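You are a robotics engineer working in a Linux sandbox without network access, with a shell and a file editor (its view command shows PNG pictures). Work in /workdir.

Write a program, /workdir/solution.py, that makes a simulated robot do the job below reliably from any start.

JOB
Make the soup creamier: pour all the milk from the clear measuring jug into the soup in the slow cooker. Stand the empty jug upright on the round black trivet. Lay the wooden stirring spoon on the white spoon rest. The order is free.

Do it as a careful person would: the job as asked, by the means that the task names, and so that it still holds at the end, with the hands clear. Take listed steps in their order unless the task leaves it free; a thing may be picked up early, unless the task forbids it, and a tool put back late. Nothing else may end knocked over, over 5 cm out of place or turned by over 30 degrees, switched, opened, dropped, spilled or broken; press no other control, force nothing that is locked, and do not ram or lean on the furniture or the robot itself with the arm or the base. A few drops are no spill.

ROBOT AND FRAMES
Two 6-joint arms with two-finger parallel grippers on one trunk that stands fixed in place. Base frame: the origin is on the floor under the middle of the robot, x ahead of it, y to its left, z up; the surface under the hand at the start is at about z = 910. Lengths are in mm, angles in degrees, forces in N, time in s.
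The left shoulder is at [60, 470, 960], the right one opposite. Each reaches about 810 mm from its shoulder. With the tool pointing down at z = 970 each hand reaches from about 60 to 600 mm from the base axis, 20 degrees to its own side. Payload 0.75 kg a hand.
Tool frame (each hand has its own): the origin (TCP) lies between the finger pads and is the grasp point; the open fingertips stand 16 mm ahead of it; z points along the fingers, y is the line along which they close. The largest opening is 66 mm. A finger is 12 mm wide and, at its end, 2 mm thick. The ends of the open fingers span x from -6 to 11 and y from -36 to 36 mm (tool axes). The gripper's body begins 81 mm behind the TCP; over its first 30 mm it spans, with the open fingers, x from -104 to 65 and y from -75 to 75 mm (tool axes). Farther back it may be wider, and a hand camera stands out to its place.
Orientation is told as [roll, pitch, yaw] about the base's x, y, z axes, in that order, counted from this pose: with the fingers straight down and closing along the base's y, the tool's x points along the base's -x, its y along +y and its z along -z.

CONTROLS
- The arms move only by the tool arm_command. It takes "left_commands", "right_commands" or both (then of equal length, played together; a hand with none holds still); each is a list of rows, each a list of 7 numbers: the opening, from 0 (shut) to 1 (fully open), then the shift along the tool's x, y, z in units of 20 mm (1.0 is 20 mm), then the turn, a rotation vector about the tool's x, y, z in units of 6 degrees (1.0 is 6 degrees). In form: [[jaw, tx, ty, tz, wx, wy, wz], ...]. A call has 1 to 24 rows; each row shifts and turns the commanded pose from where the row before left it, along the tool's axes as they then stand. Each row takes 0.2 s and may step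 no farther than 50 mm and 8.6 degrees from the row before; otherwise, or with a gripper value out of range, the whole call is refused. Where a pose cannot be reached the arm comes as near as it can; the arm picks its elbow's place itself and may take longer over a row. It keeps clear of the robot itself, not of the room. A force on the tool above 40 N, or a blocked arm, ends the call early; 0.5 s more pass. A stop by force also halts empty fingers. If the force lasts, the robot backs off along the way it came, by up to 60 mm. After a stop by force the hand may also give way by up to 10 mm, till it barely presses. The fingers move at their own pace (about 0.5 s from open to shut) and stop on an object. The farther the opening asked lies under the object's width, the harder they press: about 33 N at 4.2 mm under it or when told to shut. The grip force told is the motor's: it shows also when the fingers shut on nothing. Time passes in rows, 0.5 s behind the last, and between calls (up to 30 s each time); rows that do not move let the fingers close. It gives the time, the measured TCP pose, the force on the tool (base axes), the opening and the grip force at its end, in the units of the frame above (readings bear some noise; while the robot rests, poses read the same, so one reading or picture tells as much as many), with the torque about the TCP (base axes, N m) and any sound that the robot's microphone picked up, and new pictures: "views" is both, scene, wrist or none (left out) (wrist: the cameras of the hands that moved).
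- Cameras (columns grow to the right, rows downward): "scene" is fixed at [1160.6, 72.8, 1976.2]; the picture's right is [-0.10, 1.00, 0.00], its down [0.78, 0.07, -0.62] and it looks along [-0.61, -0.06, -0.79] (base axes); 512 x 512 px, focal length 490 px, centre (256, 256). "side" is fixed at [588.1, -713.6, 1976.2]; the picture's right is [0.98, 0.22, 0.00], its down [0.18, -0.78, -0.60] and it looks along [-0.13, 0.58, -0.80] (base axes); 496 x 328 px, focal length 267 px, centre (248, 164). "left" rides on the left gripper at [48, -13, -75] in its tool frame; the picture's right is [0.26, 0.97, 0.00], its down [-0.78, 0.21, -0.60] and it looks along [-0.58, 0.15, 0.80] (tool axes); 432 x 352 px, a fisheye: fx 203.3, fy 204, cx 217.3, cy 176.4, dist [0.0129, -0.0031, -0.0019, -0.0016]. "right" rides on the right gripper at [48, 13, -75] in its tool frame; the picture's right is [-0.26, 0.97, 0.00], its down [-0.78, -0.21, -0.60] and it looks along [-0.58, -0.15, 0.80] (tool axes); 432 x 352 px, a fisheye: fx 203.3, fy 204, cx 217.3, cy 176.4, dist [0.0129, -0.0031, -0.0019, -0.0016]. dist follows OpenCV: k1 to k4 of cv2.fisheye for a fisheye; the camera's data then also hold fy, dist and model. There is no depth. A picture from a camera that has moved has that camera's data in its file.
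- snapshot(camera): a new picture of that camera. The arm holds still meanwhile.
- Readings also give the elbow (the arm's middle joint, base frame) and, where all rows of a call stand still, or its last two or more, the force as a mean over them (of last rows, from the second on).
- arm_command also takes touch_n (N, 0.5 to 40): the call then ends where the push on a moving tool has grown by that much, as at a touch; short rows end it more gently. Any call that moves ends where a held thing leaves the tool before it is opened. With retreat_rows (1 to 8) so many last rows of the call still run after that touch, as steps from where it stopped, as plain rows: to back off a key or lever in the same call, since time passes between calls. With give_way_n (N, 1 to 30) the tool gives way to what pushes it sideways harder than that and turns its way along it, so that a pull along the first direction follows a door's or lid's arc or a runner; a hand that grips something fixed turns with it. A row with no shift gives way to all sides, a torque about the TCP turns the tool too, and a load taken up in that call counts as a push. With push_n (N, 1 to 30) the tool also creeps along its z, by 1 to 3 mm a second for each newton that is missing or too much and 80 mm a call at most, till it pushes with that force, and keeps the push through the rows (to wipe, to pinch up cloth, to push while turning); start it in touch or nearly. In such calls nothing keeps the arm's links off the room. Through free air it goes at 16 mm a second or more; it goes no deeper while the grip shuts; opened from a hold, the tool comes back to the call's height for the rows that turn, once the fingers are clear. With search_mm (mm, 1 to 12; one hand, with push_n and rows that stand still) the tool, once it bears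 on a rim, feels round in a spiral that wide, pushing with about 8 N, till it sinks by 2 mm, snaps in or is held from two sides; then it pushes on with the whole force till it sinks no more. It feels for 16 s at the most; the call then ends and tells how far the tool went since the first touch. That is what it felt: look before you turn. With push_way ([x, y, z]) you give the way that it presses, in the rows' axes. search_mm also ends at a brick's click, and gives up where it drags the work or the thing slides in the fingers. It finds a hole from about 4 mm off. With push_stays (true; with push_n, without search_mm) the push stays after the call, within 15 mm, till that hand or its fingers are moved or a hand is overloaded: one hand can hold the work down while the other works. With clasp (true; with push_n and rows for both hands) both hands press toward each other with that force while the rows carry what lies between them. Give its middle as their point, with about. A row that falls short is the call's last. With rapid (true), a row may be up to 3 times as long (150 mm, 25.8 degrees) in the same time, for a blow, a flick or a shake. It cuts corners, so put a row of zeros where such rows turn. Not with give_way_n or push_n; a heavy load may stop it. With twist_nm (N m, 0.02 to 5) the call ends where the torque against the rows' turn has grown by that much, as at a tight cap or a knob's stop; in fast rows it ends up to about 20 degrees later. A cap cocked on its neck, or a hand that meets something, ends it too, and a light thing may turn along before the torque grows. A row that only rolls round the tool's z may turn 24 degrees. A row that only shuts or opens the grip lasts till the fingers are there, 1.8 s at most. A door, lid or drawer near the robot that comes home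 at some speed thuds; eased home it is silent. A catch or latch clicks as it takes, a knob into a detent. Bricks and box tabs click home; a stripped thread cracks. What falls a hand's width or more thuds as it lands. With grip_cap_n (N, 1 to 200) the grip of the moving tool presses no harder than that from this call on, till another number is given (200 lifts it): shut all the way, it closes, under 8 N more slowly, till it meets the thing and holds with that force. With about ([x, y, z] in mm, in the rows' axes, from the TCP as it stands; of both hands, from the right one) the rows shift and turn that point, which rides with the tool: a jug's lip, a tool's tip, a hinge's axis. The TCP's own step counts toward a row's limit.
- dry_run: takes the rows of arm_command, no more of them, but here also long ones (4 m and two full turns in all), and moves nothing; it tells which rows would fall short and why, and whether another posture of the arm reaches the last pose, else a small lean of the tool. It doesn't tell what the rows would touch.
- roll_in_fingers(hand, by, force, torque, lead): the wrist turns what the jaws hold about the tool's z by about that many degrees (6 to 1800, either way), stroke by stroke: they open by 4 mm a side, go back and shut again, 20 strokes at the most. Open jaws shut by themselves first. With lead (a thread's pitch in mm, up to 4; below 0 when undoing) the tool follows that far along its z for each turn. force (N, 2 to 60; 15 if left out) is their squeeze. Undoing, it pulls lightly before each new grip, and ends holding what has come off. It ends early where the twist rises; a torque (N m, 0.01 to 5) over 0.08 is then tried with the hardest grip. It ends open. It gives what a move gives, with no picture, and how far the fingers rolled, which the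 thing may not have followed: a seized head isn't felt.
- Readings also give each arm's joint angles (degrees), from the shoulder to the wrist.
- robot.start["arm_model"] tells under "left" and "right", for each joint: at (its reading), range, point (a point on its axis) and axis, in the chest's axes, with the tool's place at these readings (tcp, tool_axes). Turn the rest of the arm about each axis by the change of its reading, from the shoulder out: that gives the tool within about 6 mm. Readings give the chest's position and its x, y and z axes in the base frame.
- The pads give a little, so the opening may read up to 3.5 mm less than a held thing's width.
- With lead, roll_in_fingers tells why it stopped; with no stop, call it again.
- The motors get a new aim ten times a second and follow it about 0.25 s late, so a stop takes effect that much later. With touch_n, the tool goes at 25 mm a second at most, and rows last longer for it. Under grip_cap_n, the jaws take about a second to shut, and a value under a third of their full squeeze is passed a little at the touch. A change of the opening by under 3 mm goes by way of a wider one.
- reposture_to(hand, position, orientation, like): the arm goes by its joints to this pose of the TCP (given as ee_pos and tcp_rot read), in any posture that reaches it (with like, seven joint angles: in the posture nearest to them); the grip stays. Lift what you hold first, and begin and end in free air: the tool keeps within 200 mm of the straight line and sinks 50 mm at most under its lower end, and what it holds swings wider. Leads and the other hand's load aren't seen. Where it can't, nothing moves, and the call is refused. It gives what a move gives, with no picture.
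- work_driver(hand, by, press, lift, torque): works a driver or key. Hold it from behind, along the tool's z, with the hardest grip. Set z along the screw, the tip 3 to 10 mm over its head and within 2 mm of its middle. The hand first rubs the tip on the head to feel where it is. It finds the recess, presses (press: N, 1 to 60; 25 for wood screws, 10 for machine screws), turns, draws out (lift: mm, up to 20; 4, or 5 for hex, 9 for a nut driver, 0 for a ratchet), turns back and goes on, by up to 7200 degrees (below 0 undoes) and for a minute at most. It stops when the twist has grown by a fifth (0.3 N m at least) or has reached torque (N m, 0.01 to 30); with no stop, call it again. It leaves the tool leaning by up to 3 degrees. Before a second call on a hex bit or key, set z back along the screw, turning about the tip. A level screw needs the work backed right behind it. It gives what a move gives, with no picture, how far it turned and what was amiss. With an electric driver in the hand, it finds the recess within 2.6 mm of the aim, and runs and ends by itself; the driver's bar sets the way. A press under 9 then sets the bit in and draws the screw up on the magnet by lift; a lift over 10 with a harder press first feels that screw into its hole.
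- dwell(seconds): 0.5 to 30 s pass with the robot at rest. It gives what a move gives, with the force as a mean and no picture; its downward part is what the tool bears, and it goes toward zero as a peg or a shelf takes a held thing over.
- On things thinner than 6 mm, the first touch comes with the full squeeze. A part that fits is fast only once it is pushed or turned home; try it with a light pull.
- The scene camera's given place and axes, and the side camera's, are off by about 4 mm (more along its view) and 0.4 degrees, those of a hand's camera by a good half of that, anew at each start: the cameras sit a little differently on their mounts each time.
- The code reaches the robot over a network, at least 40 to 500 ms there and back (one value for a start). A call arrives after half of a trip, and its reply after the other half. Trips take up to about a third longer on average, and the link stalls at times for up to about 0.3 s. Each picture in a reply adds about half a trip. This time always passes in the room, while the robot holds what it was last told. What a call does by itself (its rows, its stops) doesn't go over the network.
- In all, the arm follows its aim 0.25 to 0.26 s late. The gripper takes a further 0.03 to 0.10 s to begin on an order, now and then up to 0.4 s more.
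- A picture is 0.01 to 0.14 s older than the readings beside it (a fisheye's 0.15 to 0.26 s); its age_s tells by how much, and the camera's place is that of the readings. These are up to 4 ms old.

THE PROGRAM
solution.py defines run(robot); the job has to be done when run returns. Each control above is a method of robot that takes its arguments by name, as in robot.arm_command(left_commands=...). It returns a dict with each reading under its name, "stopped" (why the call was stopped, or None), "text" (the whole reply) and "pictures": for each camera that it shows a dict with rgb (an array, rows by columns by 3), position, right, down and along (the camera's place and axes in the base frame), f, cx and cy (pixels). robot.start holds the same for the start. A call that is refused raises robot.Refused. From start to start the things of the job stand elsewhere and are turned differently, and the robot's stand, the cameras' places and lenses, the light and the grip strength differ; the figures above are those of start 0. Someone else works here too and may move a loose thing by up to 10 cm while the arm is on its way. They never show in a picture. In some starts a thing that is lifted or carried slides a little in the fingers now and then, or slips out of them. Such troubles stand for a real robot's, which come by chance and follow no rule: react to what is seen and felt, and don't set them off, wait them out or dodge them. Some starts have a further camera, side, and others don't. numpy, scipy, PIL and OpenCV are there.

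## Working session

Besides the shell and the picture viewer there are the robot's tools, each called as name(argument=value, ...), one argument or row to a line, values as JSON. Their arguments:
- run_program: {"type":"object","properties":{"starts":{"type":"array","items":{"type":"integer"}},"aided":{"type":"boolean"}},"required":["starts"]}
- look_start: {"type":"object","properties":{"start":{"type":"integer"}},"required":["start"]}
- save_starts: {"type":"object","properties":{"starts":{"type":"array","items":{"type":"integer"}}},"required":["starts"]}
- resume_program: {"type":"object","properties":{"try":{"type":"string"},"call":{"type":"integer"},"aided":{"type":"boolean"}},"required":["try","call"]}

Start 0 reads:
time: 0.0
left_ee_pos: [300.6, 470.6, 1158.4]
left_tcp_rot: [0.0, 0.3, -0.1]
left_force: [-0.7, -0.2, -0.2]
left_torque: [-0.01, 0.06, 0.01]
left_gripper_width: 66.0
left_gripper_force: 0.1
left_joint angles: [-0.1, -19.3, 0.0, 90.7, 0.0, 108.8, -0.2]
left_elbow: [19.7, 470.6, 1262.4]
right_ee_pos: [300.5, -469.9, 1158.5]
right_tcp_rot: [0.1, 0.3, 0.1]
right_force: [-0.2, 0.4, -0.1]
right_torque: [0.08, 0.05, 0.04]
right_gripper_width: 66.1
right_gripper_force: 0.0
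right_joint angles: [0.0, -19.3, 0.0, 90.7, 0.1, 108.9, -0.1]
right_elbow: [17.9, -471.7, 1264.8]
chest position: [0.1, -0.1, 959.8]
chest axes: [[1.0, 0.0, 0.0], [0.0, 1.0, 0.0], [0.0, 0.0, 1.0]]
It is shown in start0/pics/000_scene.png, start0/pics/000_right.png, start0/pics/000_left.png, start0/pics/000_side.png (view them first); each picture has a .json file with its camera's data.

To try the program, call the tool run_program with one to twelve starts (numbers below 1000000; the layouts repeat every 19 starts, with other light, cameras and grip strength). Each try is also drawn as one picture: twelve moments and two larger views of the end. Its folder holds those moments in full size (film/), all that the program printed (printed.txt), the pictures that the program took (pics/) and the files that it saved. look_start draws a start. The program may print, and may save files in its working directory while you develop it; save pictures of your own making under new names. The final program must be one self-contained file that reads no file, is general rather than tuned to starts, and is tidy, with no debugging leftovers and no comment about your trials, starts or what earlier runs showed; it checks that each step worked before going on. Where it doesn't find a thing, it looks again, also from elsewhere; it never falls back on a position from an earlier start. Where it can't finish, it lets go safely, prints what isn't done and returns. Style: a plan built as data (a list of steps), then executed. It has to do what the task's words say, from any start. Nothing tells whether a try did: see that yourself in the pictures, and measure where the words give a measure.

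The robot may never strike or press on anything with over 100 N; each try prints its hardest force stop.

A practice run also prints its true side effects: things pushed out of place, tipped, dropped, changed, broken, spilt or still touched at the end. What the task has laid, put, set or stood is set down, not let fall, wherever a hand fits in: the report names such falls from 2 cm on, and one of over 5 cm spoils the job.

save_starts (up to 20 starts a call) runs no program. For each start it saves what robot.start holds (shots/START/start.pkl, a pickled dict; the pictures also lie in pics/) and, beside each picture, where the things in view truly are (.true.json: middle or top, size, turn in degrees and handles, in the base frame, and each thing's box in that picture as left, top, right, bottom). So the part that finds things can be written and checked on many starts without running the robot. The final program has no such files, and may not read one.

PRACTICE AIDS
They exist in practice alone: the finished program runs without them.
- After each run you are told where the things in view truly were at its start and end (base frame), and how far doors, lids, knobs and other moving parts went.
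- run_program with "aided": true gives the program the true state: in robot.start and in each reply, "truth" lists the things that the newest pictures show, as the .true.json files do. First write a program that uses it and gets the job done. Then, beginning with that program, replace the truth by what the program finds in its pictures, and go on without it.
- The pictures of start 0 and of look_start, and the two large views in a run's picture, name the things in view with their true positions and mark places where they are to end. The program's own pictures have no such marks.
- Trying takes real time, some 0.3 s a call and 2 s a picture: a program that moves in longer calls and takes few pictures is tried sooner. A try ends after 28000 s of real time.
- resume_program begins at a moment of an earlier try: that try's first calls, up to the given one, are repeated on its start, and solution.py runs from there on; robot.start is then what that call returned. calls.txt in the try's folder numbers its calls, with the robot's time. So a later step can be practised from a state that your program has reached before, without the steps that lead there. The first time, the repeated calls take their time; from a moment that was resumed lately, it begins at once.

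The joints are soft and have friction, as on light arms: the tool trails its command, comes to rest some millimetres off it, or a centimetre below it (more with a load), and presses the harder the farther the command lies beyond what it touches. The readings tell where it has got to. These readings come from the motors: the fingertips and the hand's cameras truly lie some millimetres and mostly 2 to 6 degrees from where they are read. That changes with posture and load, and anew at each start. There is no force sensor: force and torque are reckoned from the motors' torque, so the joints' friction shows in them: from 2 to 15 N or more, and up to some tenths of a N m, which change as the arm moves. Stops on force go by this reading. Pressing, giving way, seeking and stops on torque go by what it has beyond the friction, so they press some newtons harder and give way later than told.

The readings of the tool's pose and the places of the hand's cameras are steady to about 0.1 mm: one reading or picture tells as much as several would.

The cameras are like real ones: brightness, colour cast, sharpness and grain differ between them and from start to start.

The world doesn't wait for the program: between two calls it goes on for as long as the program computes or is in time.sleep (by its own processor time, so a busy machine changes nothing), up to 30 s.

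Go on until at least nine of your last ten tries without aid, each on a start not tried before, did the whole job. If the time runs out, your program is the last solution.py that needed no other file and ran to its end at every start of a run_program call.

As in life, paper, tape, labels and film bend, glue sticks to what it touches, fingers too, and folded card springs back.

```bash
cd /workdir; ls -laR . | head -50; cat start0/pics/*.json; nproc; free -g; python3 -c "import cv2, numpy, scipy; print(cv2.__version__, numpy.__version__, scipy.__version__)"; pip list 2>/dev/null
```

```text
.:
total 16
drwxr-xr-x  4 agent agent 4096 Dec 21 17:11 .
drwxr-xr-x 22 root  root  4096 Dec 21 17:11 ..
drwxr-xr-x  2 agent agent 4096 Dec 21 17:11 pics
drwxr-xr-x  3 agent agent 4096 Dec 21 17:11 start0

./pics:
total 8
drwxr-xr-x 2 agent agent 4096 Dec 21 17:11 .
drwxr-xr-x 4 agent agent 4096 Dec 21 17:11 ..

./start0:
total 12
drwxr-xr-x 3 agent agent 4096 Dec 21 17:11 .
drwxr-xr-x 4 agent agent 4096 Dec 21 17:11 ..
drwxr-xr-x 2 agent agent 4096 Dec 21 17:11 pics

./start0/pics:
total 1076
drwxr-xr-x 2 agent agent   4096 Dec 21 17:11 .
drwxr-xr-x 3 agent agent   4096 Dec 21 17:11 ..
-rw-r--r-- 1 agent agent    271 Jan  1  1970 000_left.json
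-rw-r--r-- 1 agent agent 200437 Jan  1  1970 000_left.png
-rw-r--r-- 1 agent agent    277 Jan  1  1970 000_right.json
-rw-r--r-- 1 agent agent 211275 Jan  1  1970 000_right.png
-rw-r--r-- 1 agent agent    195 Jan  1  1970 000_scene.json
-rw-r--r-- 1 agent agent 418677 Jan  1  1970 000_scene.png
-rw-r--r-- 1 agent agent    193 Jan  1  1970 000_side.json
-rw-r--r-- 1 agent agent 241269 Jan  1  1970 000_side.png
{"position": [253.7, 457.4, 1233.4], "right": [-0.2532, 0.9675, 0.0002], "down": [0.7799, 0.204, 0.5917], "along": [0.5724, 0.15, -0.8061], "f": 203.3, "cx": 217.3, "cy": 176.4, "fy": 204.0, "dist": [0.0129, -0.0031, -0.0019, -0.0016], "model": "fisheye", "age_s": 0.218}{"position": [253.9, -457.8, 1233.6], "right": [0.2563, 0.9667, -0.0014], "down": [0.7791, -0.2057, 0.5921], "along": [0.5721, -0.1528, -0.8058], "f": 203.3, "cx": 217.3, "cy": 176.4, "fy": 204.0, "dist": [0.0129, -0.0031, -0.0019, -0.0016], "model": "fisheye", "age_s": 0.189}{"position": [1160.6, 72.8, 1976.2], "right": [-0.0951, 0.9955, 0.0], "down": [0.7844, 0.0749, -0.6157], "along": [-0.6129, -0.0585, -0.788], "f": 489.7, "cx": 256.0, "cy": 256.0, "age_s": 0.103}{"position": [588.1, -713.6, 1976.2], "right": [0.9755, 0.22, 0.0], "down": [0.1761, -0.7806, -0.5997], "along": [-0.1319, 0.585, -0.8002], "f": 266.6, "cx": 248.0, "cy": 164.0, "age_s": 0.074}2
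               total        used        free      shared  buff/cache   available
Mem:               3           0           3           0           0           3
Swap:              0           0           0
4.12.0 2.3.5 1.16.1
```

View /workdir/start0/pics/000_scene.png

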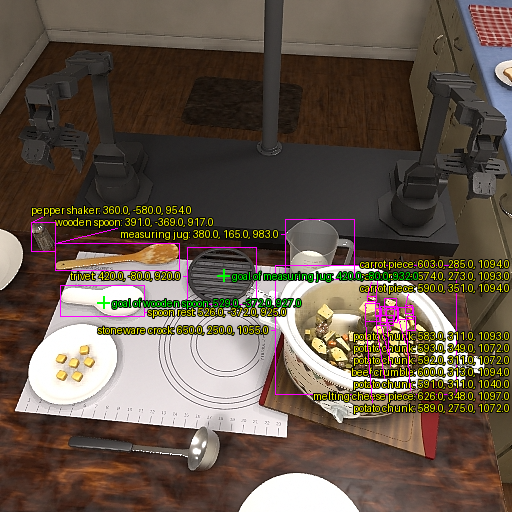

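View /workdir/start0/pics/000_side.png

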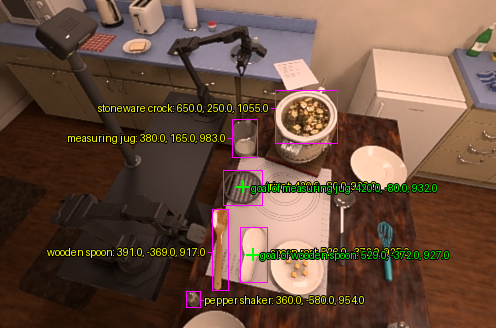

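View /workdir/start0/pics/000_left.png

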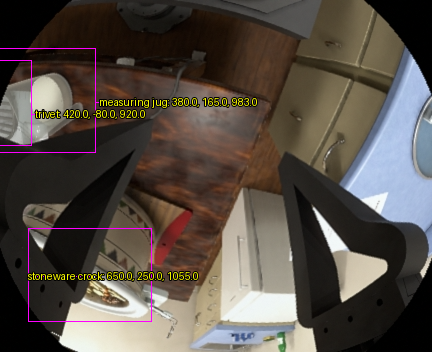

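View /workdir/start0/pics/000_right.png

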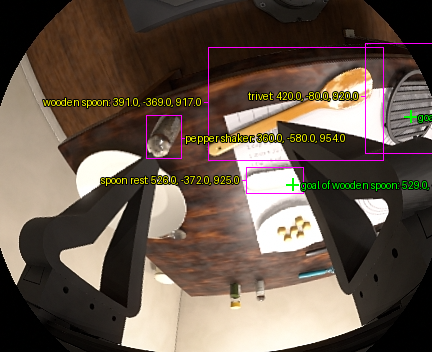

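save_starts(
  starts=[0,1,2,3,4,5,6,7,8,9,10,11,12,13,14,15,16,17,18,19],
)

```text
shots/0: start.pkl, pics/000_scene.true.json, pics/000_right.true.json, pics/000_left.true.json, pics/000_side.true.json
shots/1: start.pkl, pics/000_scene.true.json, pics/000_right.true.json, pics/000_left.true.json, pics/000_side.true.json
shots/2: start.pkl, pics/000_scene.true.json, pics/000_right.true.json, pics/000_left.true.json, pics/000_side.true.json
shots/3: start.pkl, pics/000_scene.true.json, pics/000_right.true.json, pics/000_left.true.json, pics/000_side.true.json
shots/4: start.pkl, pics/000_scene.true.json, pics/000_right.true.json, pics/000_left.true.json, pics/000_side.true.json
shots/5: start.pkl, pics/000_scene.true.json, pics/000_right.true.json, pics/000_left.true.json, pics/000_side.true.json
shots/6: start.pkl, pics/000_scene.true.json, pics/000_right.true.json, pics/000_left.true.json, pics/000_side.true.json
shots/7: start.pkl, pics/000_scene.true.json, pics/000_right.true.json, pics/000_left.true.json, pics/000_side.true.json
shots/8: start.pkl, pics/000_scene.true.json, pics/000_right.true.json, pics/000_left.true.json, pics/000_side.true.json
shots/9: start.pkl, pics/000_scene.true.json, pics/000_right.true.json, pics/000_left.true.json, pics/000_side.true.json
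shots/10: start.pkl, pics/000_scene.true.json, pics/000_right.true.json, pics/000_left.true.json, pics/000_side.true.json
shots/11: start.pkl, pics/000_scene.true.json, pics/000_right.true.json, pics/000_left.true.json, pics/000_side.true.json
shots/12: start.pkl, pics/000_scene.true.json, pics/000_right.true.json, pics/000_left.true.json, pics/000_side.true.json
shots/13: start.pkl, pics/000_scene.true.json, pics/000_right.true.json, pics/000_left.true.json, pics/000_side.true.json
shots/14: start.pkl, pics/000_scene.true.json, pics/000_right.true.json, pics/000_left.true.json, pics/000_side.true.json
shots/15: start.pkl, pics/000_scene.true.json, pics/000_right.true.json, pics/000_left.true.json, pics/000_side.true.json
shots/16: start.pkl, pics/000_scene.true.json, pics/000_right.true.json, pics/000_left.true.json, pics/000_side.true.json
shots/17: start.pkl, pics/000_scene.true.json, pics/000_right.true.json, pics/000_left.true.json, pics/000_side.true.json
shots/18: start.pkl, pics/000_scene.true.json, pics/000_right.true.json, pics/000_left.true.json, pics/000_side.true.json
shots/19: start.pkl, pics/000_scene.true.json, pics/000_right.true.json, pics/000_left.true.json, pics/000_side.true.json
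```

```bash
cd /workdir; ls shots/0 shots/0/pics; cat shots/0/pics/000_scene.true.json; echo; python3 -c "
import pickle
d=pickle.load(open('shots/0/start.pkl','rb'))
for k,v in d.items():
    if k=='pictures':
        for c,p in v.items(): print(c,{a:(b if a!='rgb' else b.shape) for a,b in p.items()})
    else: print(k,':',v)
"
```

```text
shots/0:
pics
start.pkl

shots/0/pics:
000_left.json
000_left.png
000_left.true.json
000_right.json
000_right.png
000_right.true.json
000_scene.json
000_scene.png
000_scene.true.json
000_side.json
000_side.png
000_side.true.json
{"time_s": 0.0, "things": [{"name": "measuring jug", "centre": [380.0, 165.0, 983.0], "size": [173.0, 120.0, 145.0], "yaw": 90.0, "tilt": 1, "foot_top_z": [909.0, 1056.0], "handles": [[380.0, 245.0, 989.0]], "box": [285, 219, 354, 279]}, {"name": "stoneware crock", "centre": [650.0, 250.0, 1055.0], "size": [356.0, 281.0, 143.0], "yaw": 76.0, "tilt": 0, "foot_top_z": [984.0, 1127.0], "handles": [[608.0, 81.0, 1119.0], [692.0, 419.0, 1119.0]], "box": [275, 265, 456, 394]}, {"name": "trivet", "centre": [420.0, -80.0, 920.0], "size": [180.0, 180.0, 18.0], "yaw": 90.0, "tilt": 0, "foot_top_z": [911.0, 929.0], "box": [187, 247, 256, 304]}, {"name": "wooden spoon", "centre": [391.0, -369.0, 917.0], "size": [329.0, 68.0, 12.0], "yaw": 104.0, "tilt": 2, "foot_top_z": [910.0, 924.0], "box": [55, 243, 179, 270]}, {"name": "spoon rest", "centre": [526.0, -372.0, 925.0], "size": [218.0, 95.0, 28.0], "yaw": 87.0, "tilt": 12, "foot_top_z": [901.0, 949.0], "box": [60, 285, 144, 316]}, {"name": "pepper shaker", "centre": [360.0, -580.0, 954.0], "size": [42.0, 42.0, 88.0], "yaw": 130.0, "tilt": 0, "foot_top_z": [910.0, 998.0], "box": [31, 222, 55, 251]}, {"name": "carrot piece", "centre": [590.0, 351.0, 1094.0], "size": [10.0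, 10.0, 19.0], "yaw": 76.0, "tilt": 5, "foot_top_z": [1083.0, 1104.0], "box": [405, 305, 412, 313]}, {"name": "potato chunk", "centre": [583.0, 311.0, 1093.0], "size": [22.0, 20.0, 16.0], "yaw": 76.0, "tilt": 0, "foot_top_z": [1085.0, 1101.0], "box": [384, 298, 396, 309]}, {"name": "potato chunk", "centre": [593.0, 349.0, 1072.0], "size": [29.0, 29.0, 25.0], "yaw": 76.0, "tilt": 5, "foot_top_z": [1058.0, 1086.0], "box": [398, 307, 413, 319]}, {"name": "potato chunk", "centre": [592.0, 311.0, 1072.0], "size": [35.0, 36.0, 27.0], "yaw": 76.0, "tilt": 0, "foot_top_z": [1059.0, 1085.0], "box": [380, 306, 397, 322]}, {"name": "carrot piece", "centre": [574.0, 273.0, 1093.0], "size": [17.0, 11.0, 16.0], "yaw": 76.0, "tilt": 0, "foot_top_z": [1085.0, 1101.0], "box": [367, 296, 376, 301]}, {"name": "beef crumble", "centre": [600.0, 313.0, 1094.0], "size": [15.0, 14.0, 17.0], "yaw": 76.0, "tilt": 0, "foot_top_z": [1085.0, 1102.0], "box": [386, 307, 394, 319]}, {"name": "potato chunk", "centre": [591.0, 311.0, 1040.0], "size": [34.0, 32.0, 37.0], "yaw": 76.0, "tilt": 0, "foot_top_z": [1022.0, 1059.0], "box": [376, 315, 393, 325]}, {"name": "melting cheese piece", "centre": [626.0, 348.0, 1097.0], "size": [21.0, 29.0, 23.0], "yaw": 76.0, "tilt": 0, "foot_top_z": [1085.0, 1108.0], "box": [406, 316, 415, 330]}, {"name": "potato chunk", "centre": [589.0, 275.0, 1072.0], "size": [39.0, 42.0, 26.0], "yaw": 76.0, "tilt": 0, "foot_top_z": [1059.0, 1085.0], "box": [365, 303, 379, 321]}, {"name": "carrot piece", "centre": [603.0, 285.0, 1094.0], "size": [12.0, 11.0, 17.0], "yaw": 76.0, "tilt": 0, "foot_top_z": [1085.0, 1102.0], "box": [375, 308, 381, 316]}]}
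stopped : None
text : time: 0.0
left_ee_pos: [300.6, 470.6, 1158.4]
left_tcp_rot: [0.0, 0.3, -0.1]
left_force: [-0.7, -0.2, -0.2]
left_torque: [-0.01, 0.06, 0.01]
left_gripper_width: 66.0
left_gripper_force: 0.1
left_joint angles: [-0.1, -19.3, 0.0, 90.7, 0.0, 108.8, -0.2]
left_elbow: [19.7, 470.6, 1262.4]
right_ee_pos: [300.5, -469.9, 1158.5]
right_tcp_rot: [0.1, 0.3, 0.1]
right_force: [-0.2, 0.4, -0.1]
right_torque: [0.08, 0.05, 0.04]
right_gripper_width: 66.1
right_gripper_force: 0.0
right_joint angles: [0.0, -19.3, 0.0, 90.7, 0.1, 108.9, -0.1]
right_elbow: [17.9, -471.7, 1264.8]
chest position: [0.1, -0.1, 959.8]
chest axes: [[1.0, 0.0, 0.0], [0.0, 1.0, 0.0], [0.0, 0.0, 1.0]]
time : 0.0
left_ee_pos : [300.6, 470.6, 1158.4]
left_tcp_rot : [0.0, 0.3, -0.1]
left_force : [-0.7, -0.2, -0.2]
left_torque : [-0.01, 0.06, 0.01]
left_gripper_width : 66.0
left_gripper_force : 0.1
left_joint angles : [-0.1, -19.3, 0.0, 90.7, 0.0, 108.8, -0.2]
left_elbow : [19.7, 470.6, 1262.4]
right_ee_pos : [300.5, -469.9, 1158.5]
right_tcp_rot : [0.1, 0.3, 0.1]
right_force : [-0.2, 0.4, -0.1]
right_torque : [0.08, 0.05, 0.04]
right_gripper_width : 66.1
right_gripper_force : 0.0
right_joint angles : [0.0, -19.3, 0.0, 90.7, 0.1, 108.9, -0.1]
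right_elbow : [17.9, -471.7, 1264.8]
chest position : [0.1, -0.1, 959.8]
chest axes : [[1.0, 0.0, 0.0], [0.0, 1.0, 0.0], [0.0, 0.0, 1.0]]
scene {'position': array([1160.6,   72.8, 1976.2]), 'right': array([-0.0951,  0.9955,  0.    ]), 'down': array([ 0.7844,  0.0749, -0.6157]), 'along': array([-0.6129, -0.0585, -0.788 ]), 'f': 489.7, 'cx': 256.0, 'cy': 256.0, 'age_s': 0.103, 'rgb': (512, 512, 3)}
right {'position': array([ 253.9, -457.8, 1233.6]), 'right': array([ 0.2563,  0.9667, -0.0014]), 'down': array([ 0.7791, -0.2057,  0.5921]), 'along': array([ 0.5721, -0.1528, -0.8058]), 'f': 203.3, 'cx': 217.3, 'cy': 176.4, 'fy': 204.0, 'dist': array([ 0.0129, -0.0031, -0.0019, -0.0016]), 'model': 'fisheye', 'age_s': 0.189, 'rgb': (352, 432, 3)}
left {'position': array([ 253.7,  457.4, 1233.4]), 'right': array([-2.532e-01,  9.675e-01,  2.000e-04]), 'down': array([0.7799, 0.204 , 0.5917]), 'along': array([ 0.5724,  0.15  , -0.8061]), 'f': 203.3, 'cx': 217.3, 'cy': 176.4, 'fy': 204.0, 'dist': array([ 0.0129, -0.0031, -0.0019, -0.0016]), 'model': 'fisheye', 'age_s': 0.218, 'rgb': (352, 432, 3)}
side {'position': array([ 588.1, -713.6, 1976.2]), 'right': array([0.9755, 0.22  , 0.    ]), 'down': array([ 0.1761, -0.7806, -0.5997]), 'along': array([-0.1319,  0.585 , -0.8002]), 'f': 266.6, 'cx': 248.0, 'cy': 164.0, 'age_s': 0.074, 'rgb': (328, 496, 3)}
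arm_model : {'left': {'at': [-0.13, -19.27, 0.0, 90.75, 0.04, 108.85, -0.23], 'range': [[-175.0, 175.0], [-104.0, 70.0], [0.0, 0.0], [2.0, 178.0], [-175.0, 175.0], [-105.0, 126.0], [-175.0, 175.0]], 'point': [[60.0, 470.0, -48.0], [60.0, 470.0, 0.0], [60.0, 470.0, 0.0], [17.2, 469.9, 302.8], [206.9, 470.3, 366.4], [301.7, 470.6, 398.1], [301.1, 470.5, 293.4]], 'axis': [[0.0, 0.0, -1.0], [-0.0023, 1.0, 0.0], [0.0, 0.0, 0.0], [-0.0023, 1.0, 0.0], [-0.9482, -0.0022, -0.3176], [-0.0021, 1.0, -0.0006], [0.0058, 0.0006, 1.0]], 'slides': [False, False, False, False, False, False, False], 'tcp': [300.6, 470.4, 198.4], 'tool_axes': [[-1.0, 0.0011, 0.005], [0.0011, 1.0, -0.0006], [-0.005, -0.0006, -1.0]]}, 'right': {'at': [0.0, -19.28, 0.0, 90.74, 0.07, 108.87, -0.11], 'range': [[-175.0, 175.0], [-104.0, 70.0], [0.0, 0.0], [2.0, 178.0], [-175.0, 175.0], [-105.0, 126.0], [-175.0, 175.0]], 'point': [[60.0, -470.0, -48.1], [60.0, -470.0, 0.0], [60.0, -470.0, 0.0], [17.1, -470.0, 302.8], [206.7, -470.0, 366.4], [301.6, -470.0, 398.2], [301.0, -469.9, 293.5]], 'axis': [[0.0, 0.0, 1.0], [0.0, 1.0, 0.0], [0.0, 0.0, 0.0], [0.0, 1.0, 0.0], [0.9481, 0.0, 0.318], [-0.0004, 1.0, 0.0012], [-0.0056, 0.0012, -1.0]], 'slides': [False, False, False, False, False, False, False], 'tcp': [300.5, -469.8, 198.5], 'tool_axes': [[-1.0, -0.0015, 0.0048], [-0.0015, 1.0, 0.0012], [-0.0048, 0.0012, -1.0]]}}
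```

```bash
cd /workdir; mkdir -p dev; cat > dev/summ.py <<'E'
import json,pickle,sys,numpy as np
from PIL import Image
for s in range(20):
    d=pickle.load(open(f'shots/{s}/start.pkl','rb'))
    t=json.load(open(f'shots/{s}/pics/000_scene.true.json'))
    print(s,list(d['pictures'].keys()),np.round(d['pictures']['scene']['position']),d['pictures']['scene']['f'],d['pictures']['scene']['rgb'].shape,d['left_ee_pos'],d['right_ee_pos'],d['chest position'])
    for o in t['things']:
        if any(k in o['name'] for k in('piece','chunk','crumble')):continue
        print('    ',o['name'],o['centre'],o['size'],o['yaw'],o['tilt'],o['foot_top_z'],o.get('handles',''))
for k in range(0,20,4):
    W=Image.new('RGB',(1536,1536))
    for i in range(4):
        d=pickle.load(open(f'shots/{k+i}/start.pkl','rb'))
        W.paste(Image.fromarray(d['pictures']['scene']['rgb']).resize((768,768),Image.LANCZOS),((i%2)*768,(i//2)*768))
    W.save(f'dev/m{k}.png')
E
python3 dev/summ.py
```

```text
0 ['scene', 'right', 'left', 'side'] [1161.   73. 1976.] 489.7 (512, 512, 3) [300.6, 470.6, 1158.4] [300.5, -469.9, 1158.5] [0.1, -0.1, 959.8]
     measuring jug [380.0, 165.0, 983.0] [173.0, 120.0, 145.0] 90.0 1 [909.0, 1056.0] [[380.0, 245.0, 989.0]]
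     stoneware crock [650.0, 250.0, 1055.0] [356.0, 281.0, 143.0] 76.0 0 [984.0, 1127.0] [[608.0, 81.0, 1119.0], [692.0, 419.0, 1119.0]]
     trivet [420.0, -80.0, 920.0] [180.0, 180.0, 18.0] 90.0 0 [911.0, 929.0] 
     wooden spoon [391.0, -369.0, 917.0] [329.0, 68.0, 12.0] 104.0 2 [910.0, 924.0] 
     spoon rest [526.0, -372.0, 925.0] [218.0, 95.0, 28.0] 87.0 12 [901.0, 949.0] 
     pepper shaker [360.0, -580.0, 954.0] [42.0, 42.0, 88.0] 130.0 0 [910.0, 998.0] 
1 ['scene', 'right', 'left', 'side'] [ 870. -490. 2019.] 453.4 (512, 512, 3) [300.4, 469.8, 1158.6] [300.3, -470.2, 1158.1] [-0.2, 0.0, 959.9]
     measuring jug [430.0, 215.0, 983.0] [173.0, 120.0, 145.0] 90.0 1 [909.0, 1056.0] [[430.0, 295.0, 989.0]]
     stoneware crock [700.0, 300.0, 1055.0] [356.0, 281.0, 143.0] 76.0 0 [984.0, 1127.0] [[658.0, 131.0, 1119.0], [742.0, 469.0, 1119.0]]
     trivet [470.0, -30.0, 920.0] [180.0, 180.0, 18.0] 90.0 0 [911.0, 929.0] 
     wooden spoon [449.0, -300.0, 917.0] [329.0, 68.0, 12.0] 90.0 3 [909.0, 925.0] 
     spoon rest [595.0, -327.0, 925.0] [218.0, 95.0, 28.0] -89.0 10 [901.0, 948.0] 
     pepper shaker [410.0, -530.0, 954.0] [42.0, 42.0, 88.0] 130.0 0 [910.0, 998.0] Traceback (most recent call last):
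  File "/workdir/dev/summ.py", line 9, in <module>
    print('    ',o['name'],o['centre'],o['size'],o['yaw'],o['tilt'],o['foot_top_z'],o.get('handles',''))
                                       ~^^^^^^^^
KeyError: 'size'
```

```bash
cd /workdir; sed -i "s/        if any(k in o/        if 'size' not in o: print('   ??',o); continue\n        if any(k in o/" dev/summ.py; python3 dev/summ.py
```

```text
0 ['scene', 'right', 'left', 'side'] [1161.   73. 1976.] 489.7 (512, 512, 3) [300.6, 470.6, 1158.4] [300.5, -469.9, 1158.5] [0.1, -0.1, 959.8]
     measuring jug [380.0, 165.0, 983.0] [173.0, 120.0, 145.0] 90.0 1 [909.0, 1056.0] [[380.0, 245.0, 989.0]]
     stoneware crock [650.0, 250.0, 1055.0] [356.0, 281.0, 143.0] 76.0 0 [984.0, 1127.0] [[608.0, 81.0, 1119.0], [692.0, 419.0, 1119.0]]
     trivet [420.0, -80.0, 920.0] [180.0, 180.0, 18.0] 90.0 0 [911.0, 929.0] 
     wooden spoon [391.0, -369.0, 917.0] [329.0, 68.0, 12.0] 104.0 2 [910.0, 924.0] 
     spoon rest [526.0, -372.0, 925.0] [218.0, 95.0, 28.0] 87.0 12 [901.0, 949.0] 
     pepper shaker [360.0, -580.0, 954.0] [42.0, 42.0, 88.0] 130.0 0 [910.0, 998.0] 
1 ['scene', 'right', 'left', 'side'] [ 870. -490. 2019.] 453.4 (512, 512, 3) [300.4, 469.8, 1158.6] [300.3, -470.2, 1158.1] [-0.2, 0.0, 959.9]
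     measuring jug [430.0, 215.0, 983.0] [173.0, 120.0, 145.0] 90.0 1 [909.0, 1056.0] [[430.0, 295.0, 989.0]]
     stoneware crock [700.0, 300.0, 1055.0] [356.0, 281.0, 143.0] 76.0 0 [984.0, 1127.0] [[658.0, 131.0, 1119.0], [742.0, 469.0, 1119.0]]
     trivet [470.0, -30.0, 920.0] [180.0, 180.0, 18.0] 90.0 0 [911.0, 929.0] 
     wooden spoon [449.0, -300.0, 917.0] [329.0, 68.0, 12.0] 90.0 3 [909.0, 925.0] 
     spoon rest [595.0, -327.0, 925.0] [218.0, 95.0, 28.0] -89.0 10 [901.0, 948.0] 
     pepper shaker [410.0, -530.0, 954.0] [42.0, 42.0, 88.0] 130.0 0 [910.0, 998.0] 
   ?? {'name': 'slow cooker cord', 'centre': [398.0, 395.0, 822.0], 'corners': [[343.0, 454.0, 872.0], [368.0, 309.0, 732.0], [570.0, 332.0, 955.0], [570.0, 332.0, 955.0]], 'top_z': 957.0, 'box': [294, 173, 324, 214]}
     striped soup bowl [525.0, -675.0, 934.0] [256.0, 256.0, 48.0] 90.0 0 [910.0, 958.0] 
2 ['scene', 'right', 'left', 'side'] [1102. -147. 2019.] 483.7 (512, 512, 3) [300.3, 470.1, 1158.6] [300.6, -470.1, 1158.1] [0.0, -0.1, 960.0]
     measuring jug [380.0, 165.0, 983.0] [173.0, 120.0, 145.0] 90.0 1 [909.0, 1056.0] [[380.0, 245.0, 989.0]]
     stoneware crock [650.0, 250.0, 1055.0] [356.0, 281.0, 143.0] 76.0 0 [984.0, 1127.0] [[608.0, 81.0, 1119.0], [692.0, 419.0, 1119.0]]
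     trivet [420.0, -80.0, 920.0] [180.0, 180.0, 18.0] 90.0 0 [911.0, 929.0] 
     wooden spoon [399.0, -350.0, 917.0] [329.0, 68.0, 12.0] 90.0 3 [909.0, 925.0] 
     spoon rest [508.0, -420.0, 925.0] [218.0, 95.0, 28.0] -98.0 6 [905.0, 944.0] 
     pepper shaker [360.0, -580.0, 954.0] [42.0, 42.0, 88.0] 130.0 0 [910.0, 998.0] 
3 ['scene', 'right', 'left', 'side'] [ 292.  701. 1946.] 552.0 (512, 512, 3) [300.4, 469.6, 1157.9] [300.5, -470.1, 1158.4] [0.1, -0.1, 960.0]
     measuring jug [330.0, 215.0, 983.0] [173.0, 120.0, 145.0] 90.0 1 [909.0, 1056.0] [[330.0, 295.0, 989.0]]
     stoneware crock [600.0, 300.0, 1055.0] [356.0, 281.0, 143.0] 76.0 0 [984.0, 1127.0] [[558.0, 131.0, 1119.0], [642.0, 469.0, 1119.0]]
     trivet [370.0, -30.0, 920.0] [180.0, 180.0, 18.0] 90.0 0 [911.0, 929.0] 
     wooden spoon [349.0, -300.0, 917.0] [329.0, 68.0, 12.0] 90.0 3 [909.0, 925.0] 
     spoon rest [484.0, -317.0, 925.0] [218.0, 95.0, 28.0] -90.0 10 [902.0, 948.0] 
     pepper shaker [310.0, -530.0, 954.0] [42.0, 42.0, 88.0] 130.0 0 [910.0, 998.0] 
4 ['scene', 'right', 'left', 'side'] [ 967. -368. 2036.] 523.1 (512, 512, 3) [300.6, 469.9, 1158.3] [300.3, -470.2, 1158.1] [0.0, 0.0, 960.0]
     measuring jug [369.0, 124.0, 983.0] [173.0, 120.0, 145.0] -98.0 1 [909.0, 1057.0] [[357.0, 44.0, 991.0]]
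     stoneware crock [650.0, 250.0, 1055.0] [356.0, 281.0, 143.0] 76.0 0 [984.0, 1127.0] [[608.0, 81.0, 1119.0], [692.0, 419.0, 1119.0]]
     trivet [420.0, -80.0, 920.0] [180.0, 180.0, 18.0] 90.0 0 [911.0, 929.0] 
     wooden spoon [399.0, -350.0, 917.0] [329.0, 68.0, 12.0] 90.0 3 [909.0, 925.0] 
     spoon rest [507.0, -350.0, 925.0] [218.0, 95.0, 28.0] -94.0 9 [903.0, 947.0] 
     pepper shaker [360.0, -580.0, 954.0] [42.0, 42.0, 88.0] 130.0 0 [910.0, 998.0] 
5 ['scene', 'right', 'left', 'side'] [1071.  -85. 2042.] 491.2 (512, 512, 3) [299.9, 470.1, 1158.1] [300.4, -470.8, 1158.3] [-0.1, -0.1, 960.0]
     measuring jug [337.0, 74.0, 983.0] [173.0, 120.0, 145.0] -87.0 1 [910.0, 1057.0] [[341.0, -6.0, 992.0]]
     stoneware crock [600.0, 200.0, 1055.0] [356.0, 281.0, 143.0] 76.0 0 [984.0, 1127.0] [[558.0, 31.0, 1119.0], [642.0, 369.0, 1119.0]]
     trivet [370.0, -130.0, 920.0] [180.0, 180.0, 18.0] 90.0 0 [911.0, 929.0] 
     wooden spoon [329.0, -405.0, 917.0] [329.0, 68.0, 12.0] 80.0 1 [910.0, 923.0] 
     spoon rest [488.0, -404.0, 925.0] [218.0, 95.0, 28.0] -95.0 7 [904.0, 945.0] 
     pepper shaker [310.0, -630.0, 954.0] [42.0, 42.0, 88.0] 130.0 0 [910.0, 998.0] 
6 ['scene', 'right', 'left', 'side'] [ 821.  547. 1999.] 622.1 (512, 512, 3) [300.5, 469.5, 1157.9] [300.4, -470.1, 1158.9] [0.0, 0.1, 960.1]
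     measuring jug [380.0, 115.0, 983.0] [173.0, 120.0, 145.0] 90.0 1 [909.0, 1056.0] [[380.0, 195.0, 989.0]]
     stoneware crock [650.0, 200.0, 1055.0] [356.0, 281.0, 143.0] 76.0 0 [984.0, 1127.0] [[608.0, 31.0, 1119.0], [692.0, 369.0, 1119.0]]
     trivet [420.0, -130.0, 920.0] [180.0, 180.0, 18.0] 90.0 0 [911.0, 929.0] 
     wooden spoon [399.0, -400.0, 917.0] [329.0, 68.0, 12.0] 90.0 3 [909.0, 925.0] 
     spoon rest [521.0, -486.0, 925.0] [218.0, 95.0, 28.0] -94.0 8 [903.0, 946.0] 
     pepper shaker [360.0, -630.0, 954.0] [42.0, 42.0, 88.0] 130.0 0 [910.0, 998.0] 
   ?? {'name': 'slow cooker cord', 'centre': [348.0, 295.0, 822.0], 'corners': [[293.0, 354.0, 872.0], [318.0, 209.0, 732.0], [520.0, 232.0, 955.0], [520.0, 232.0, 955.0]], 'top_z': 957.0, 'box': [322, 414, 437, 428]}
7 ['scene', 'right', 'left', 'side'] [ 575. -936. 2229.] 567.6 (512, 512, 3) [300.8, 469.9, 1158.2] [300.9, -469.9, 1158.4] [0.0, -0.1, 960.0]
     measuring jug [380.0, 165.0, 983.0] [173.0, 120.0, 145.0] 90.0 1 [909.0, 1056.0] [[380.0, 245.0, 989.0]]
     stoneware crock [650.0, 250.0, 1055.0] [356.0, 281.0, 143.0] 76.0 0 [984.0, 1127.0] [[608.0, 81.0, 1119.0], [692.0, 419.0, 1119.0]]
     trivet [420.0, -80.0, 920.0] [180.0, 180.0, 18.0] 90.0 0 [911.0, 929.0] 
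     wooden spoon [399.0, -350.0, 917.0] [329.0, 68.0, 12.0] 90.0 3 [909.0, 925.0] 
     spoon rest [522.0, -301.0, 925.0] [218.0, 95.0, 28.0] -77.0 7 [904.0, 945.0] 
     pepper shaker [360.0, -580.0, 954.0] [42.0, 42.0, 88.0] 130.0 0 [910.0, 998.0] 
   ?? {'name': 'slow cooker cord', 'centre': [348.0, 345.0, 822.0], 'corners': [[293.0, 404.0, 872.0], [318.0, 259.0, 732.0], [520.0, 282.0, 955.0], [520.0, 282.0, 955.0]], 'top_z': 957.0, 'box': [224, 179, 289, 206]}
8 ['scene', 'right', 'left', 'side'] [1027.   71. 2063.] 456.7 (512, 512, 3) [300.2, 469.9, 1157.7] [301.0, -469.6, 1158.3] [-0.1, 0.0, 959.9]
     measuring jug [348.0, 94.0, 983.0] [173.0, 120.0, 145.0] -90.0 1 [910.0, 1057.0] [[348.0, 13.0, 991.0]]
     stoneware crock [600.0, 200.0, 1055.0] [356.0, 281.0, 143.0] 76.0 0 [984.0, 1127.0] [[558.0, 31.0, 1119.0], [642.0, 369.0, 1119.0]]
     trivet [370.0, -130.0, 920.0] [180.0, 180.0, 18.0] 90.0 0 [911.0, 929.0] 
     wooden spoon [315.0, -404.0, 916.0] [329.0, 68.0, 12.0] 93.0 4 [907.0, 925.0] 
     spoon rest [473.0, -446.0, 925.0] [218.0, 95.0, 28.0] -78.0 12 [901.0, 949.0] 
     pepper shaker [310.0, -630.0, 954.0] [42.0, 42.0, 88.0] 130.0 0 [910.0, 998.0] 
9 ['scene', 'right', 'left', 'side'] [1139.  102. 1982.] 478.6 (512, 512, 3) [300.6, 470.6, 1157.2] [300.4, -469.7, 1158.1] [0.1, 0.0, 959.9]
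     measuring jug [380.0, 215.0, 983.0] [173.0, 120.0, 145.0] 90.0 1 [909.0, 1056.0] [[380.0, 295.0, 989.0]]
     stoneware crock [650.0, 300.0, 1055.0] [356.0, 281.0, 143.0] 76.0 0 [984.0, 1127.0] [[608.0, 131.0, 1119.0], [692.0, 469.0, 1119.0]]
     trivet [420.0, -30.0, 920.0] [180.0, 180.0, 18.0] 90.0 0 [911.0, 929.0] 
     wooden spoon [349.0, -322.0, 916.0] [329.0, 68.0, 12.0] -91.0 1 [910.0, 922.0] 
     spoon rest [517.0, -318.0, 925.0] [218.0, 95.0, 28.0] 81.0 11 [901.0, 948.0] 
     pepper shaker [360.0, -530.0, 954.0] [42.0, 42.0, 88.0] 130.0 0 [910.0, 998.0] 
10 ['scene', 'right', 'left', 'side'] [ 995.  542. 1872.] 533.7 (512, 512, 3) [300.3, 469.6, 1158.2] [300.2, -470.7, 1158.4] [0.0, -0.0, 960.0]
     measuring jug [336.0, 176.0, 983.0] [173.0, 120.0, 145.0] -95.0 1 [910.0, 1057.0] [[328.0, 96.0, 991.0]]
     stoneware crock [600.0, 300.0, 1055.0] [356.0, 281.0, 143.0] 76.0 0 [984.0, 1127.0] [[558.0, 131.0, 1119.0], [642.0, 469.0, 1119.0]]
     trivet [370.0, -30.0, 920.0] [180.0, 180.0, 18.0] 90.0 0 [911.0, 929.0] 
     wooden spoon [349.0, -300.0, 917.0] [329.0, 68.0, 12.0] 90.0 3 [909.0, 925.0] 
     spoon rest [459.0, -333.0, 925.0] [218.0, 95.0, 28.0] 85.0 7 [905.0, 945.0] 
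     pepper shaker [310.0, -530.0, 954.0] [42.0, 42.0, 88.0] 130.0 0 [910.0, 998.0] 
11 ['scene', 'right', 'left', 'side'] [  28.  598. 1880.] 498.5 (512, 512, 3) [300.3, 470.3, 1158.0] [300.6, -470.0, 1158.3] [0.1, 0.1, 959.9]
     measuring jug [380.0, 165.0, 983.0] [173.0, 120.0, 145.0] 90.0 1 [909.0, 1056.0] [[380.0, 245.0, 989.0]]
     stoneware crock [650.0, 250.0, 1055.0] [356.0, 281.0, 143.0] 76.0 0 [984.0, 1127.0] [[608.0, 81.0, 1119.0], [692.0, 419.0, 1119.0]]
     trivet [420.0, -80.0, 920.0] [180.0, 180.0, 18.0] 90.0 0 [911.0, 929.0] 
     wooden spoon [399.0, -350.0, 917.0] [329.0, 68.0, 12.0] 90.0 3 [909.0, 925.0] 
     spoon rest [519.0, -357.0, 925.0] [218.0, 95.0, 28.0] 93.0 12 [901.0, 949.0] 
     pepper shaker [360.0, -580.0, 954.0] [42.0, 42.0, 88.0] 130.0 0 [910.0, 998.0] 
   ?? {'name': 'slow cooker cord', 'centre': [348.0, 345.0, 822.0], 'corners': [[293.0, 404.0, 872.0], [318.0, 259.0, 732.0], [520.0, 282.0, 955.0], [520.0, 282.0, 955.0]], 'top_z': 957.0, 'box': [156, 339, 242, 448]}
12 ['scene', 'right', 'left', 'side'] [ 182.  664. 1905.] 540.4 (512, 512, 3) [300.6, 469.8, 1158.4] [300.2, -470.8, 1158.5] [-0.0, 0.0, 960.0]
     measuring jug [380.0, 165.0, 983.0] [173.0, 120.0, 145.0] 90.0 1 [909.0, 1056.0] [[380.0, 245.0, 989.0]]
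     stoneware crock [650.0, 250.0, 1055.0] [356.0, 281.0, 143.0] 76.0 0 [984.0, 1127.0] [[608.0, 81.0, 1119.0], [692.0, 419.0, 1119.0]]
     trivet [420.0, -80.0, 920.0] [180.0, 180.0, 18.0] 90.0 0 [911.0, 929.0] 
     wooden spoon [399.0, -350.0, 917.0] [329.0, 68.0, 12.0] 90.0 3 [909.0, 925.0] 
     spoon rest [529.0, -323.0, 925.0] [218.0, 95.0, 28.0] -96.0 6 [905.0, 944.0] 
     pepper shaker [360.0, -580.0, 954.0] [42.0, 42.0, 88.0] 130.0 0 [910.0, 998.0] 
   ?? {'name': 'slow cooker cord', 'centre': [348.0, 345.0, 822.0], 'corners': [[293.0, 404.0, 872.0], [318.0, 259.0, 732.0], [520.0, 282.0, 955.0], [520.0, 282.0, 955.0]], 'top_z': 957.0, 'box': [179, 371, 275, 510]}
13 ['scene', 'right', 'left', 'side'] [1074.  304. 1943.] 507.2 (512, 512, 3) [300.3, 470.4, 1158.3] [300.5, -469.9, 1158.7] [0.0, 0.0, 959.9]
     measuring jug [342.0, 181.0, 983.0] [173.0, 120.0, 145.0] -93.0 1 [910.0, 1057.0] [[338.0, 100.0, 991.0]]
     stoneware crock [600.0, 300.0, 1055.0] [356.0, 281.0, 143.0] 76.0 0 [984.0, 1127.0] [[558.0, 131.0, 1119.0], [642.0, 469.0, 1119.0]]
     trivet [370.0, -30.0, 920.0] [180.0, 180.0, 18.0] 90.0 0 [911.0, 929.0] 
     wooden spoon [349.0, -300.0, 917.0] [329.0, 68.0, 12.0] 90.0 3 [909.0, 925.0] 
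     spoon rest [468.0, -280.0, 925.0] [218.0, 95.0, 28.0] 90.0 9 [903.0, 947.0] 
     pepper shaker [310.0, -530.0, 954.0] [42.0, 42.0, 88.0] 130.0 0 [910.0, 998.0] 
14 ['scene', 'right', 'left', 'side'] [ 308.  768. 1879.] 575.2 (512, 512, 3) [300.5, 470.0, 1158.1] [300.7, -470.0, 1158.3] [0.2, 0.0, 960.0]
     measuring jug [379.0, 200.0, 983.0] [173.0, 120.0, 145.0] 77.0 1 [909.0, 1057.0] [[397.0, 278.0, 989.0]]
     stoneware crock [650.0, 300.0, 1055.0] [356.0, 281.0, 143.0] 76.0 0 [984.0, 1127.0] [[608.0, 131.0, 1119.0], [692.0, 469.0, 1119.0]]
     trivet [420.0, -30.0, 920.0] [180.0, 180.0, 18.0] 90.0 0 [911.0, 929.0] 
     wooden spoon [379.0, -306.0, 916.0] [329.0, 68.0, 12.0] -87.0 1 [910.0, 923.0] 
     spoon rest [518.0, -280.0, 925.0] [218.0, 95.0, 28.0] 90.0 9 [903.0, 947.0] 
     pepper shaker [360.0, -530.0, 954.0] [42.0, 42.0, 88.0] 130.0 0 [910.0, 998.0] 
15 ['scene', 'right', 'left', 'side'] [ 176.  559. 2011.] 501.0 (512, 512, 3) [300.4, 470.3, 1158.5] [300.4, -469.7, 1158.0] [-0.2, 0.1, 960.0]
     measuring jug [369.0, 184.0, 983.0] [173.0, 120.0, 145.0] -103.0 1 [909.0, 1057.0] [[350.0, 106.0, 991.0]]
     stoneware crock [650.0, 300.0, 1055.0] [356.0, 281.0, 143.0] 76.0 0 [984.0, 1127.0] [[608.0, 131.0, 1119.0], [692.0, 469.0, 1119.0]]
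     trivet [420.0, -30.0, 920.0] [180.0, 180.0, 18.0] 90.0 0 [911.0, 929.0] 
     wooden spoon [399.0, -300.0, 917.0] [329.0, 68.0, 12.0] 90.0 3 [909.0, 925.0] 
     spoon rest [527.0, -319.0, 925.0] [218.0, 95.0, 28.0] 101.0 4 [907.0, 943.0] 
     pepper shaker [360.0, -530.0, 954.0] [42.0, 42.0, 88.0] 130.0 0 [910.0, 998.0] 
16 ['scene', 'right', 'left', 'side'] [ 523. -614. 1998.] 431.0 (512, 512, 3) [300.6, 470.5, 1157.8] [300.5, -470.1, 1158.2] [-0.1, 0.0, 960.1]
     measuring jug [330.0, 215.0, 983.0] [173.0, 120.0, 145.0] 90.0 1 [909.0, 1056.0] [[330.0, 295.0, 989.0]]
     stoneware crock [600.0, 300.0, 1055.0] [356.0, 281.0, 143.0] 76.0 0 [984.0, 1127.0] [[558.0, 131.0, 1119.0], [642.0, 469.0, 1119.0]]
     trivet [370.0, -30.0, 920.0] [180.0, 180.0, 18.0] 90.0 0 [911.0, 929.0] 
     wooden spoon [313.0, -299.0, 916.0] [329.0, 68.0, 12.0] 87.0 5 [907.0, 925.0] 
     spoon rest [468.0, -280.0, 925.0] [218.0, 95.0, 28.0] 90.0 9 [903.0, 947.0] 
     pepper shaker [310.0, -530.0, 954.0] [42.0, 42.0, 88.0] 130.0 0 [910.0, 998.0] 
17 ['scene', 'right', 'left', 'side'] [ 247.  889. 2221.] 703.4 (512, 512, 3) [300.6, 469.5, 1158.2] [300.2, -469.6, 1158.1] [-0.1, 0.2, 960.2]
     measuring jug [380.0, 165.0, 983.0] [173.0, 120.0, 145.0] 90.0 1 [909.0, 1056.0] [[380.0, 245.0, 989.0]]
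     stoneware crock [650.0, 250.0, 1055.0] [356.0, 281.0, 143.0] 76.0 0 [984.0, 1127.0] [[608.0, 81.0, 1119.0], [692.0, 419.0, 1119.0]]
     trivet [420.0, -80.0, 920.0] [180.0, 180.0, 18.0] 90.0 0 [911.0, 929.0] 
     wooden spoon [341.0, -368.0, 916.0] [329.0, 68.0, 12.0] -92.0 1 [910.0, 922.0] 
     spoon rest [520.0, -344.0, 925.0] [218.0, 95.0, 28.0] -78.0 7 [905.0, 945.0] 
     pepper shaker [360.0, -580.0, 954.0] [42.0, 42.0, 88.0] 130.0 0 [910.0, 998.0] 
   ?? {'name': 'slow cooker cord', 'centre': [348.0, 345.0, 822.0], 'corners': [[293.0, 404.0, 872.0], [318.0, 259.0, 732.0], [520.0, 282.0, 955.0], [520.0, 282.0, 955.0]], 'top_z': 957.0, 'box': [186, 388, 287, 503]}
18 ['scene', 'right', 'left', 'side'] [1036.  189. 2013.] 485.2 (512, 512, 3) [300.1, 470.1, 1158.3] [300.5, -469.8, 1158.5] [-0.1, 0.0, 960.0]
     measuring jug [330.0, 215.0, 983.0] [173.0, 120.0, 145.0] 90.0 1 [909.0, 1056.0] [[330.0, 295.0, 989.0]]
     stoneware crock [600.0, 300.0, 1055.0] [356.0, 281.0, 143.0] 76.0 0 [984.0, 1127.0] [[558.0, 131.0, 1119.0], [642.0, 469.0, 1119.0]]
     trivet [370.0, -30.0, 920.0] [180.0, 180.0, 18.0] 90.0 0 [911.0, 929.0] 
     wooden spoon [364.0, -313.0, 917.0] [329.0, 68.0, 12.0] -93.0 1 [910.0, 923.0] 
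     spoon rest [468.0, -280.0, 925.0] [218.0, 95.0, 28.0] 90.0 9 [903.0, 947.0] 
     pepper shaker [310.0, -530.0, 954.0] [42.0, 42.0, 88.0] 130.0 0 [910.0, 998.0] 
19 ['scene', 'right', 'left', 'side'] [1136.  115. 1991.] 489.1 (512, 512, 3) [300.5, 470.4, 1158.5] [300.6, -469.8, 1158.4] [0.0, 0.1, 960.1]
     measuring jug [380.0, 165.0, 983.0] [173.0, 120.0, 145.0] 90.0 1 [909.0, 1056.0] [[380.0, 245.0, 989.0]]
     stoneware crock [650.0, 250.0, 1055.0] [356.0, 281.0, 143.0] 76.0 0 [984.0, 1127.0] [[608.0, 81.0, 1119.0], [692.0, 419.0, 1119.0]]
     trivet [420.0, -80.0, 920.0] [180.0, 180.0, 18.0] 90.0 0 [911.0, 929.0] 
     wooden spoon [391.0, -369.0, 917.0] [329.0, 68.0, 12.0] 104.0 2 [910.0, 924.0] 
     spoon rest [526.0, -372.0, 925.0] [218.0, 95.0, 28.0] 87.0 12 [901.0, 949.0] 
     pepper shaker [360.0, -580.0, 954.0] [42.0, 42.0, 88.0] 130.0 0 [910.0, 998.0] 
```

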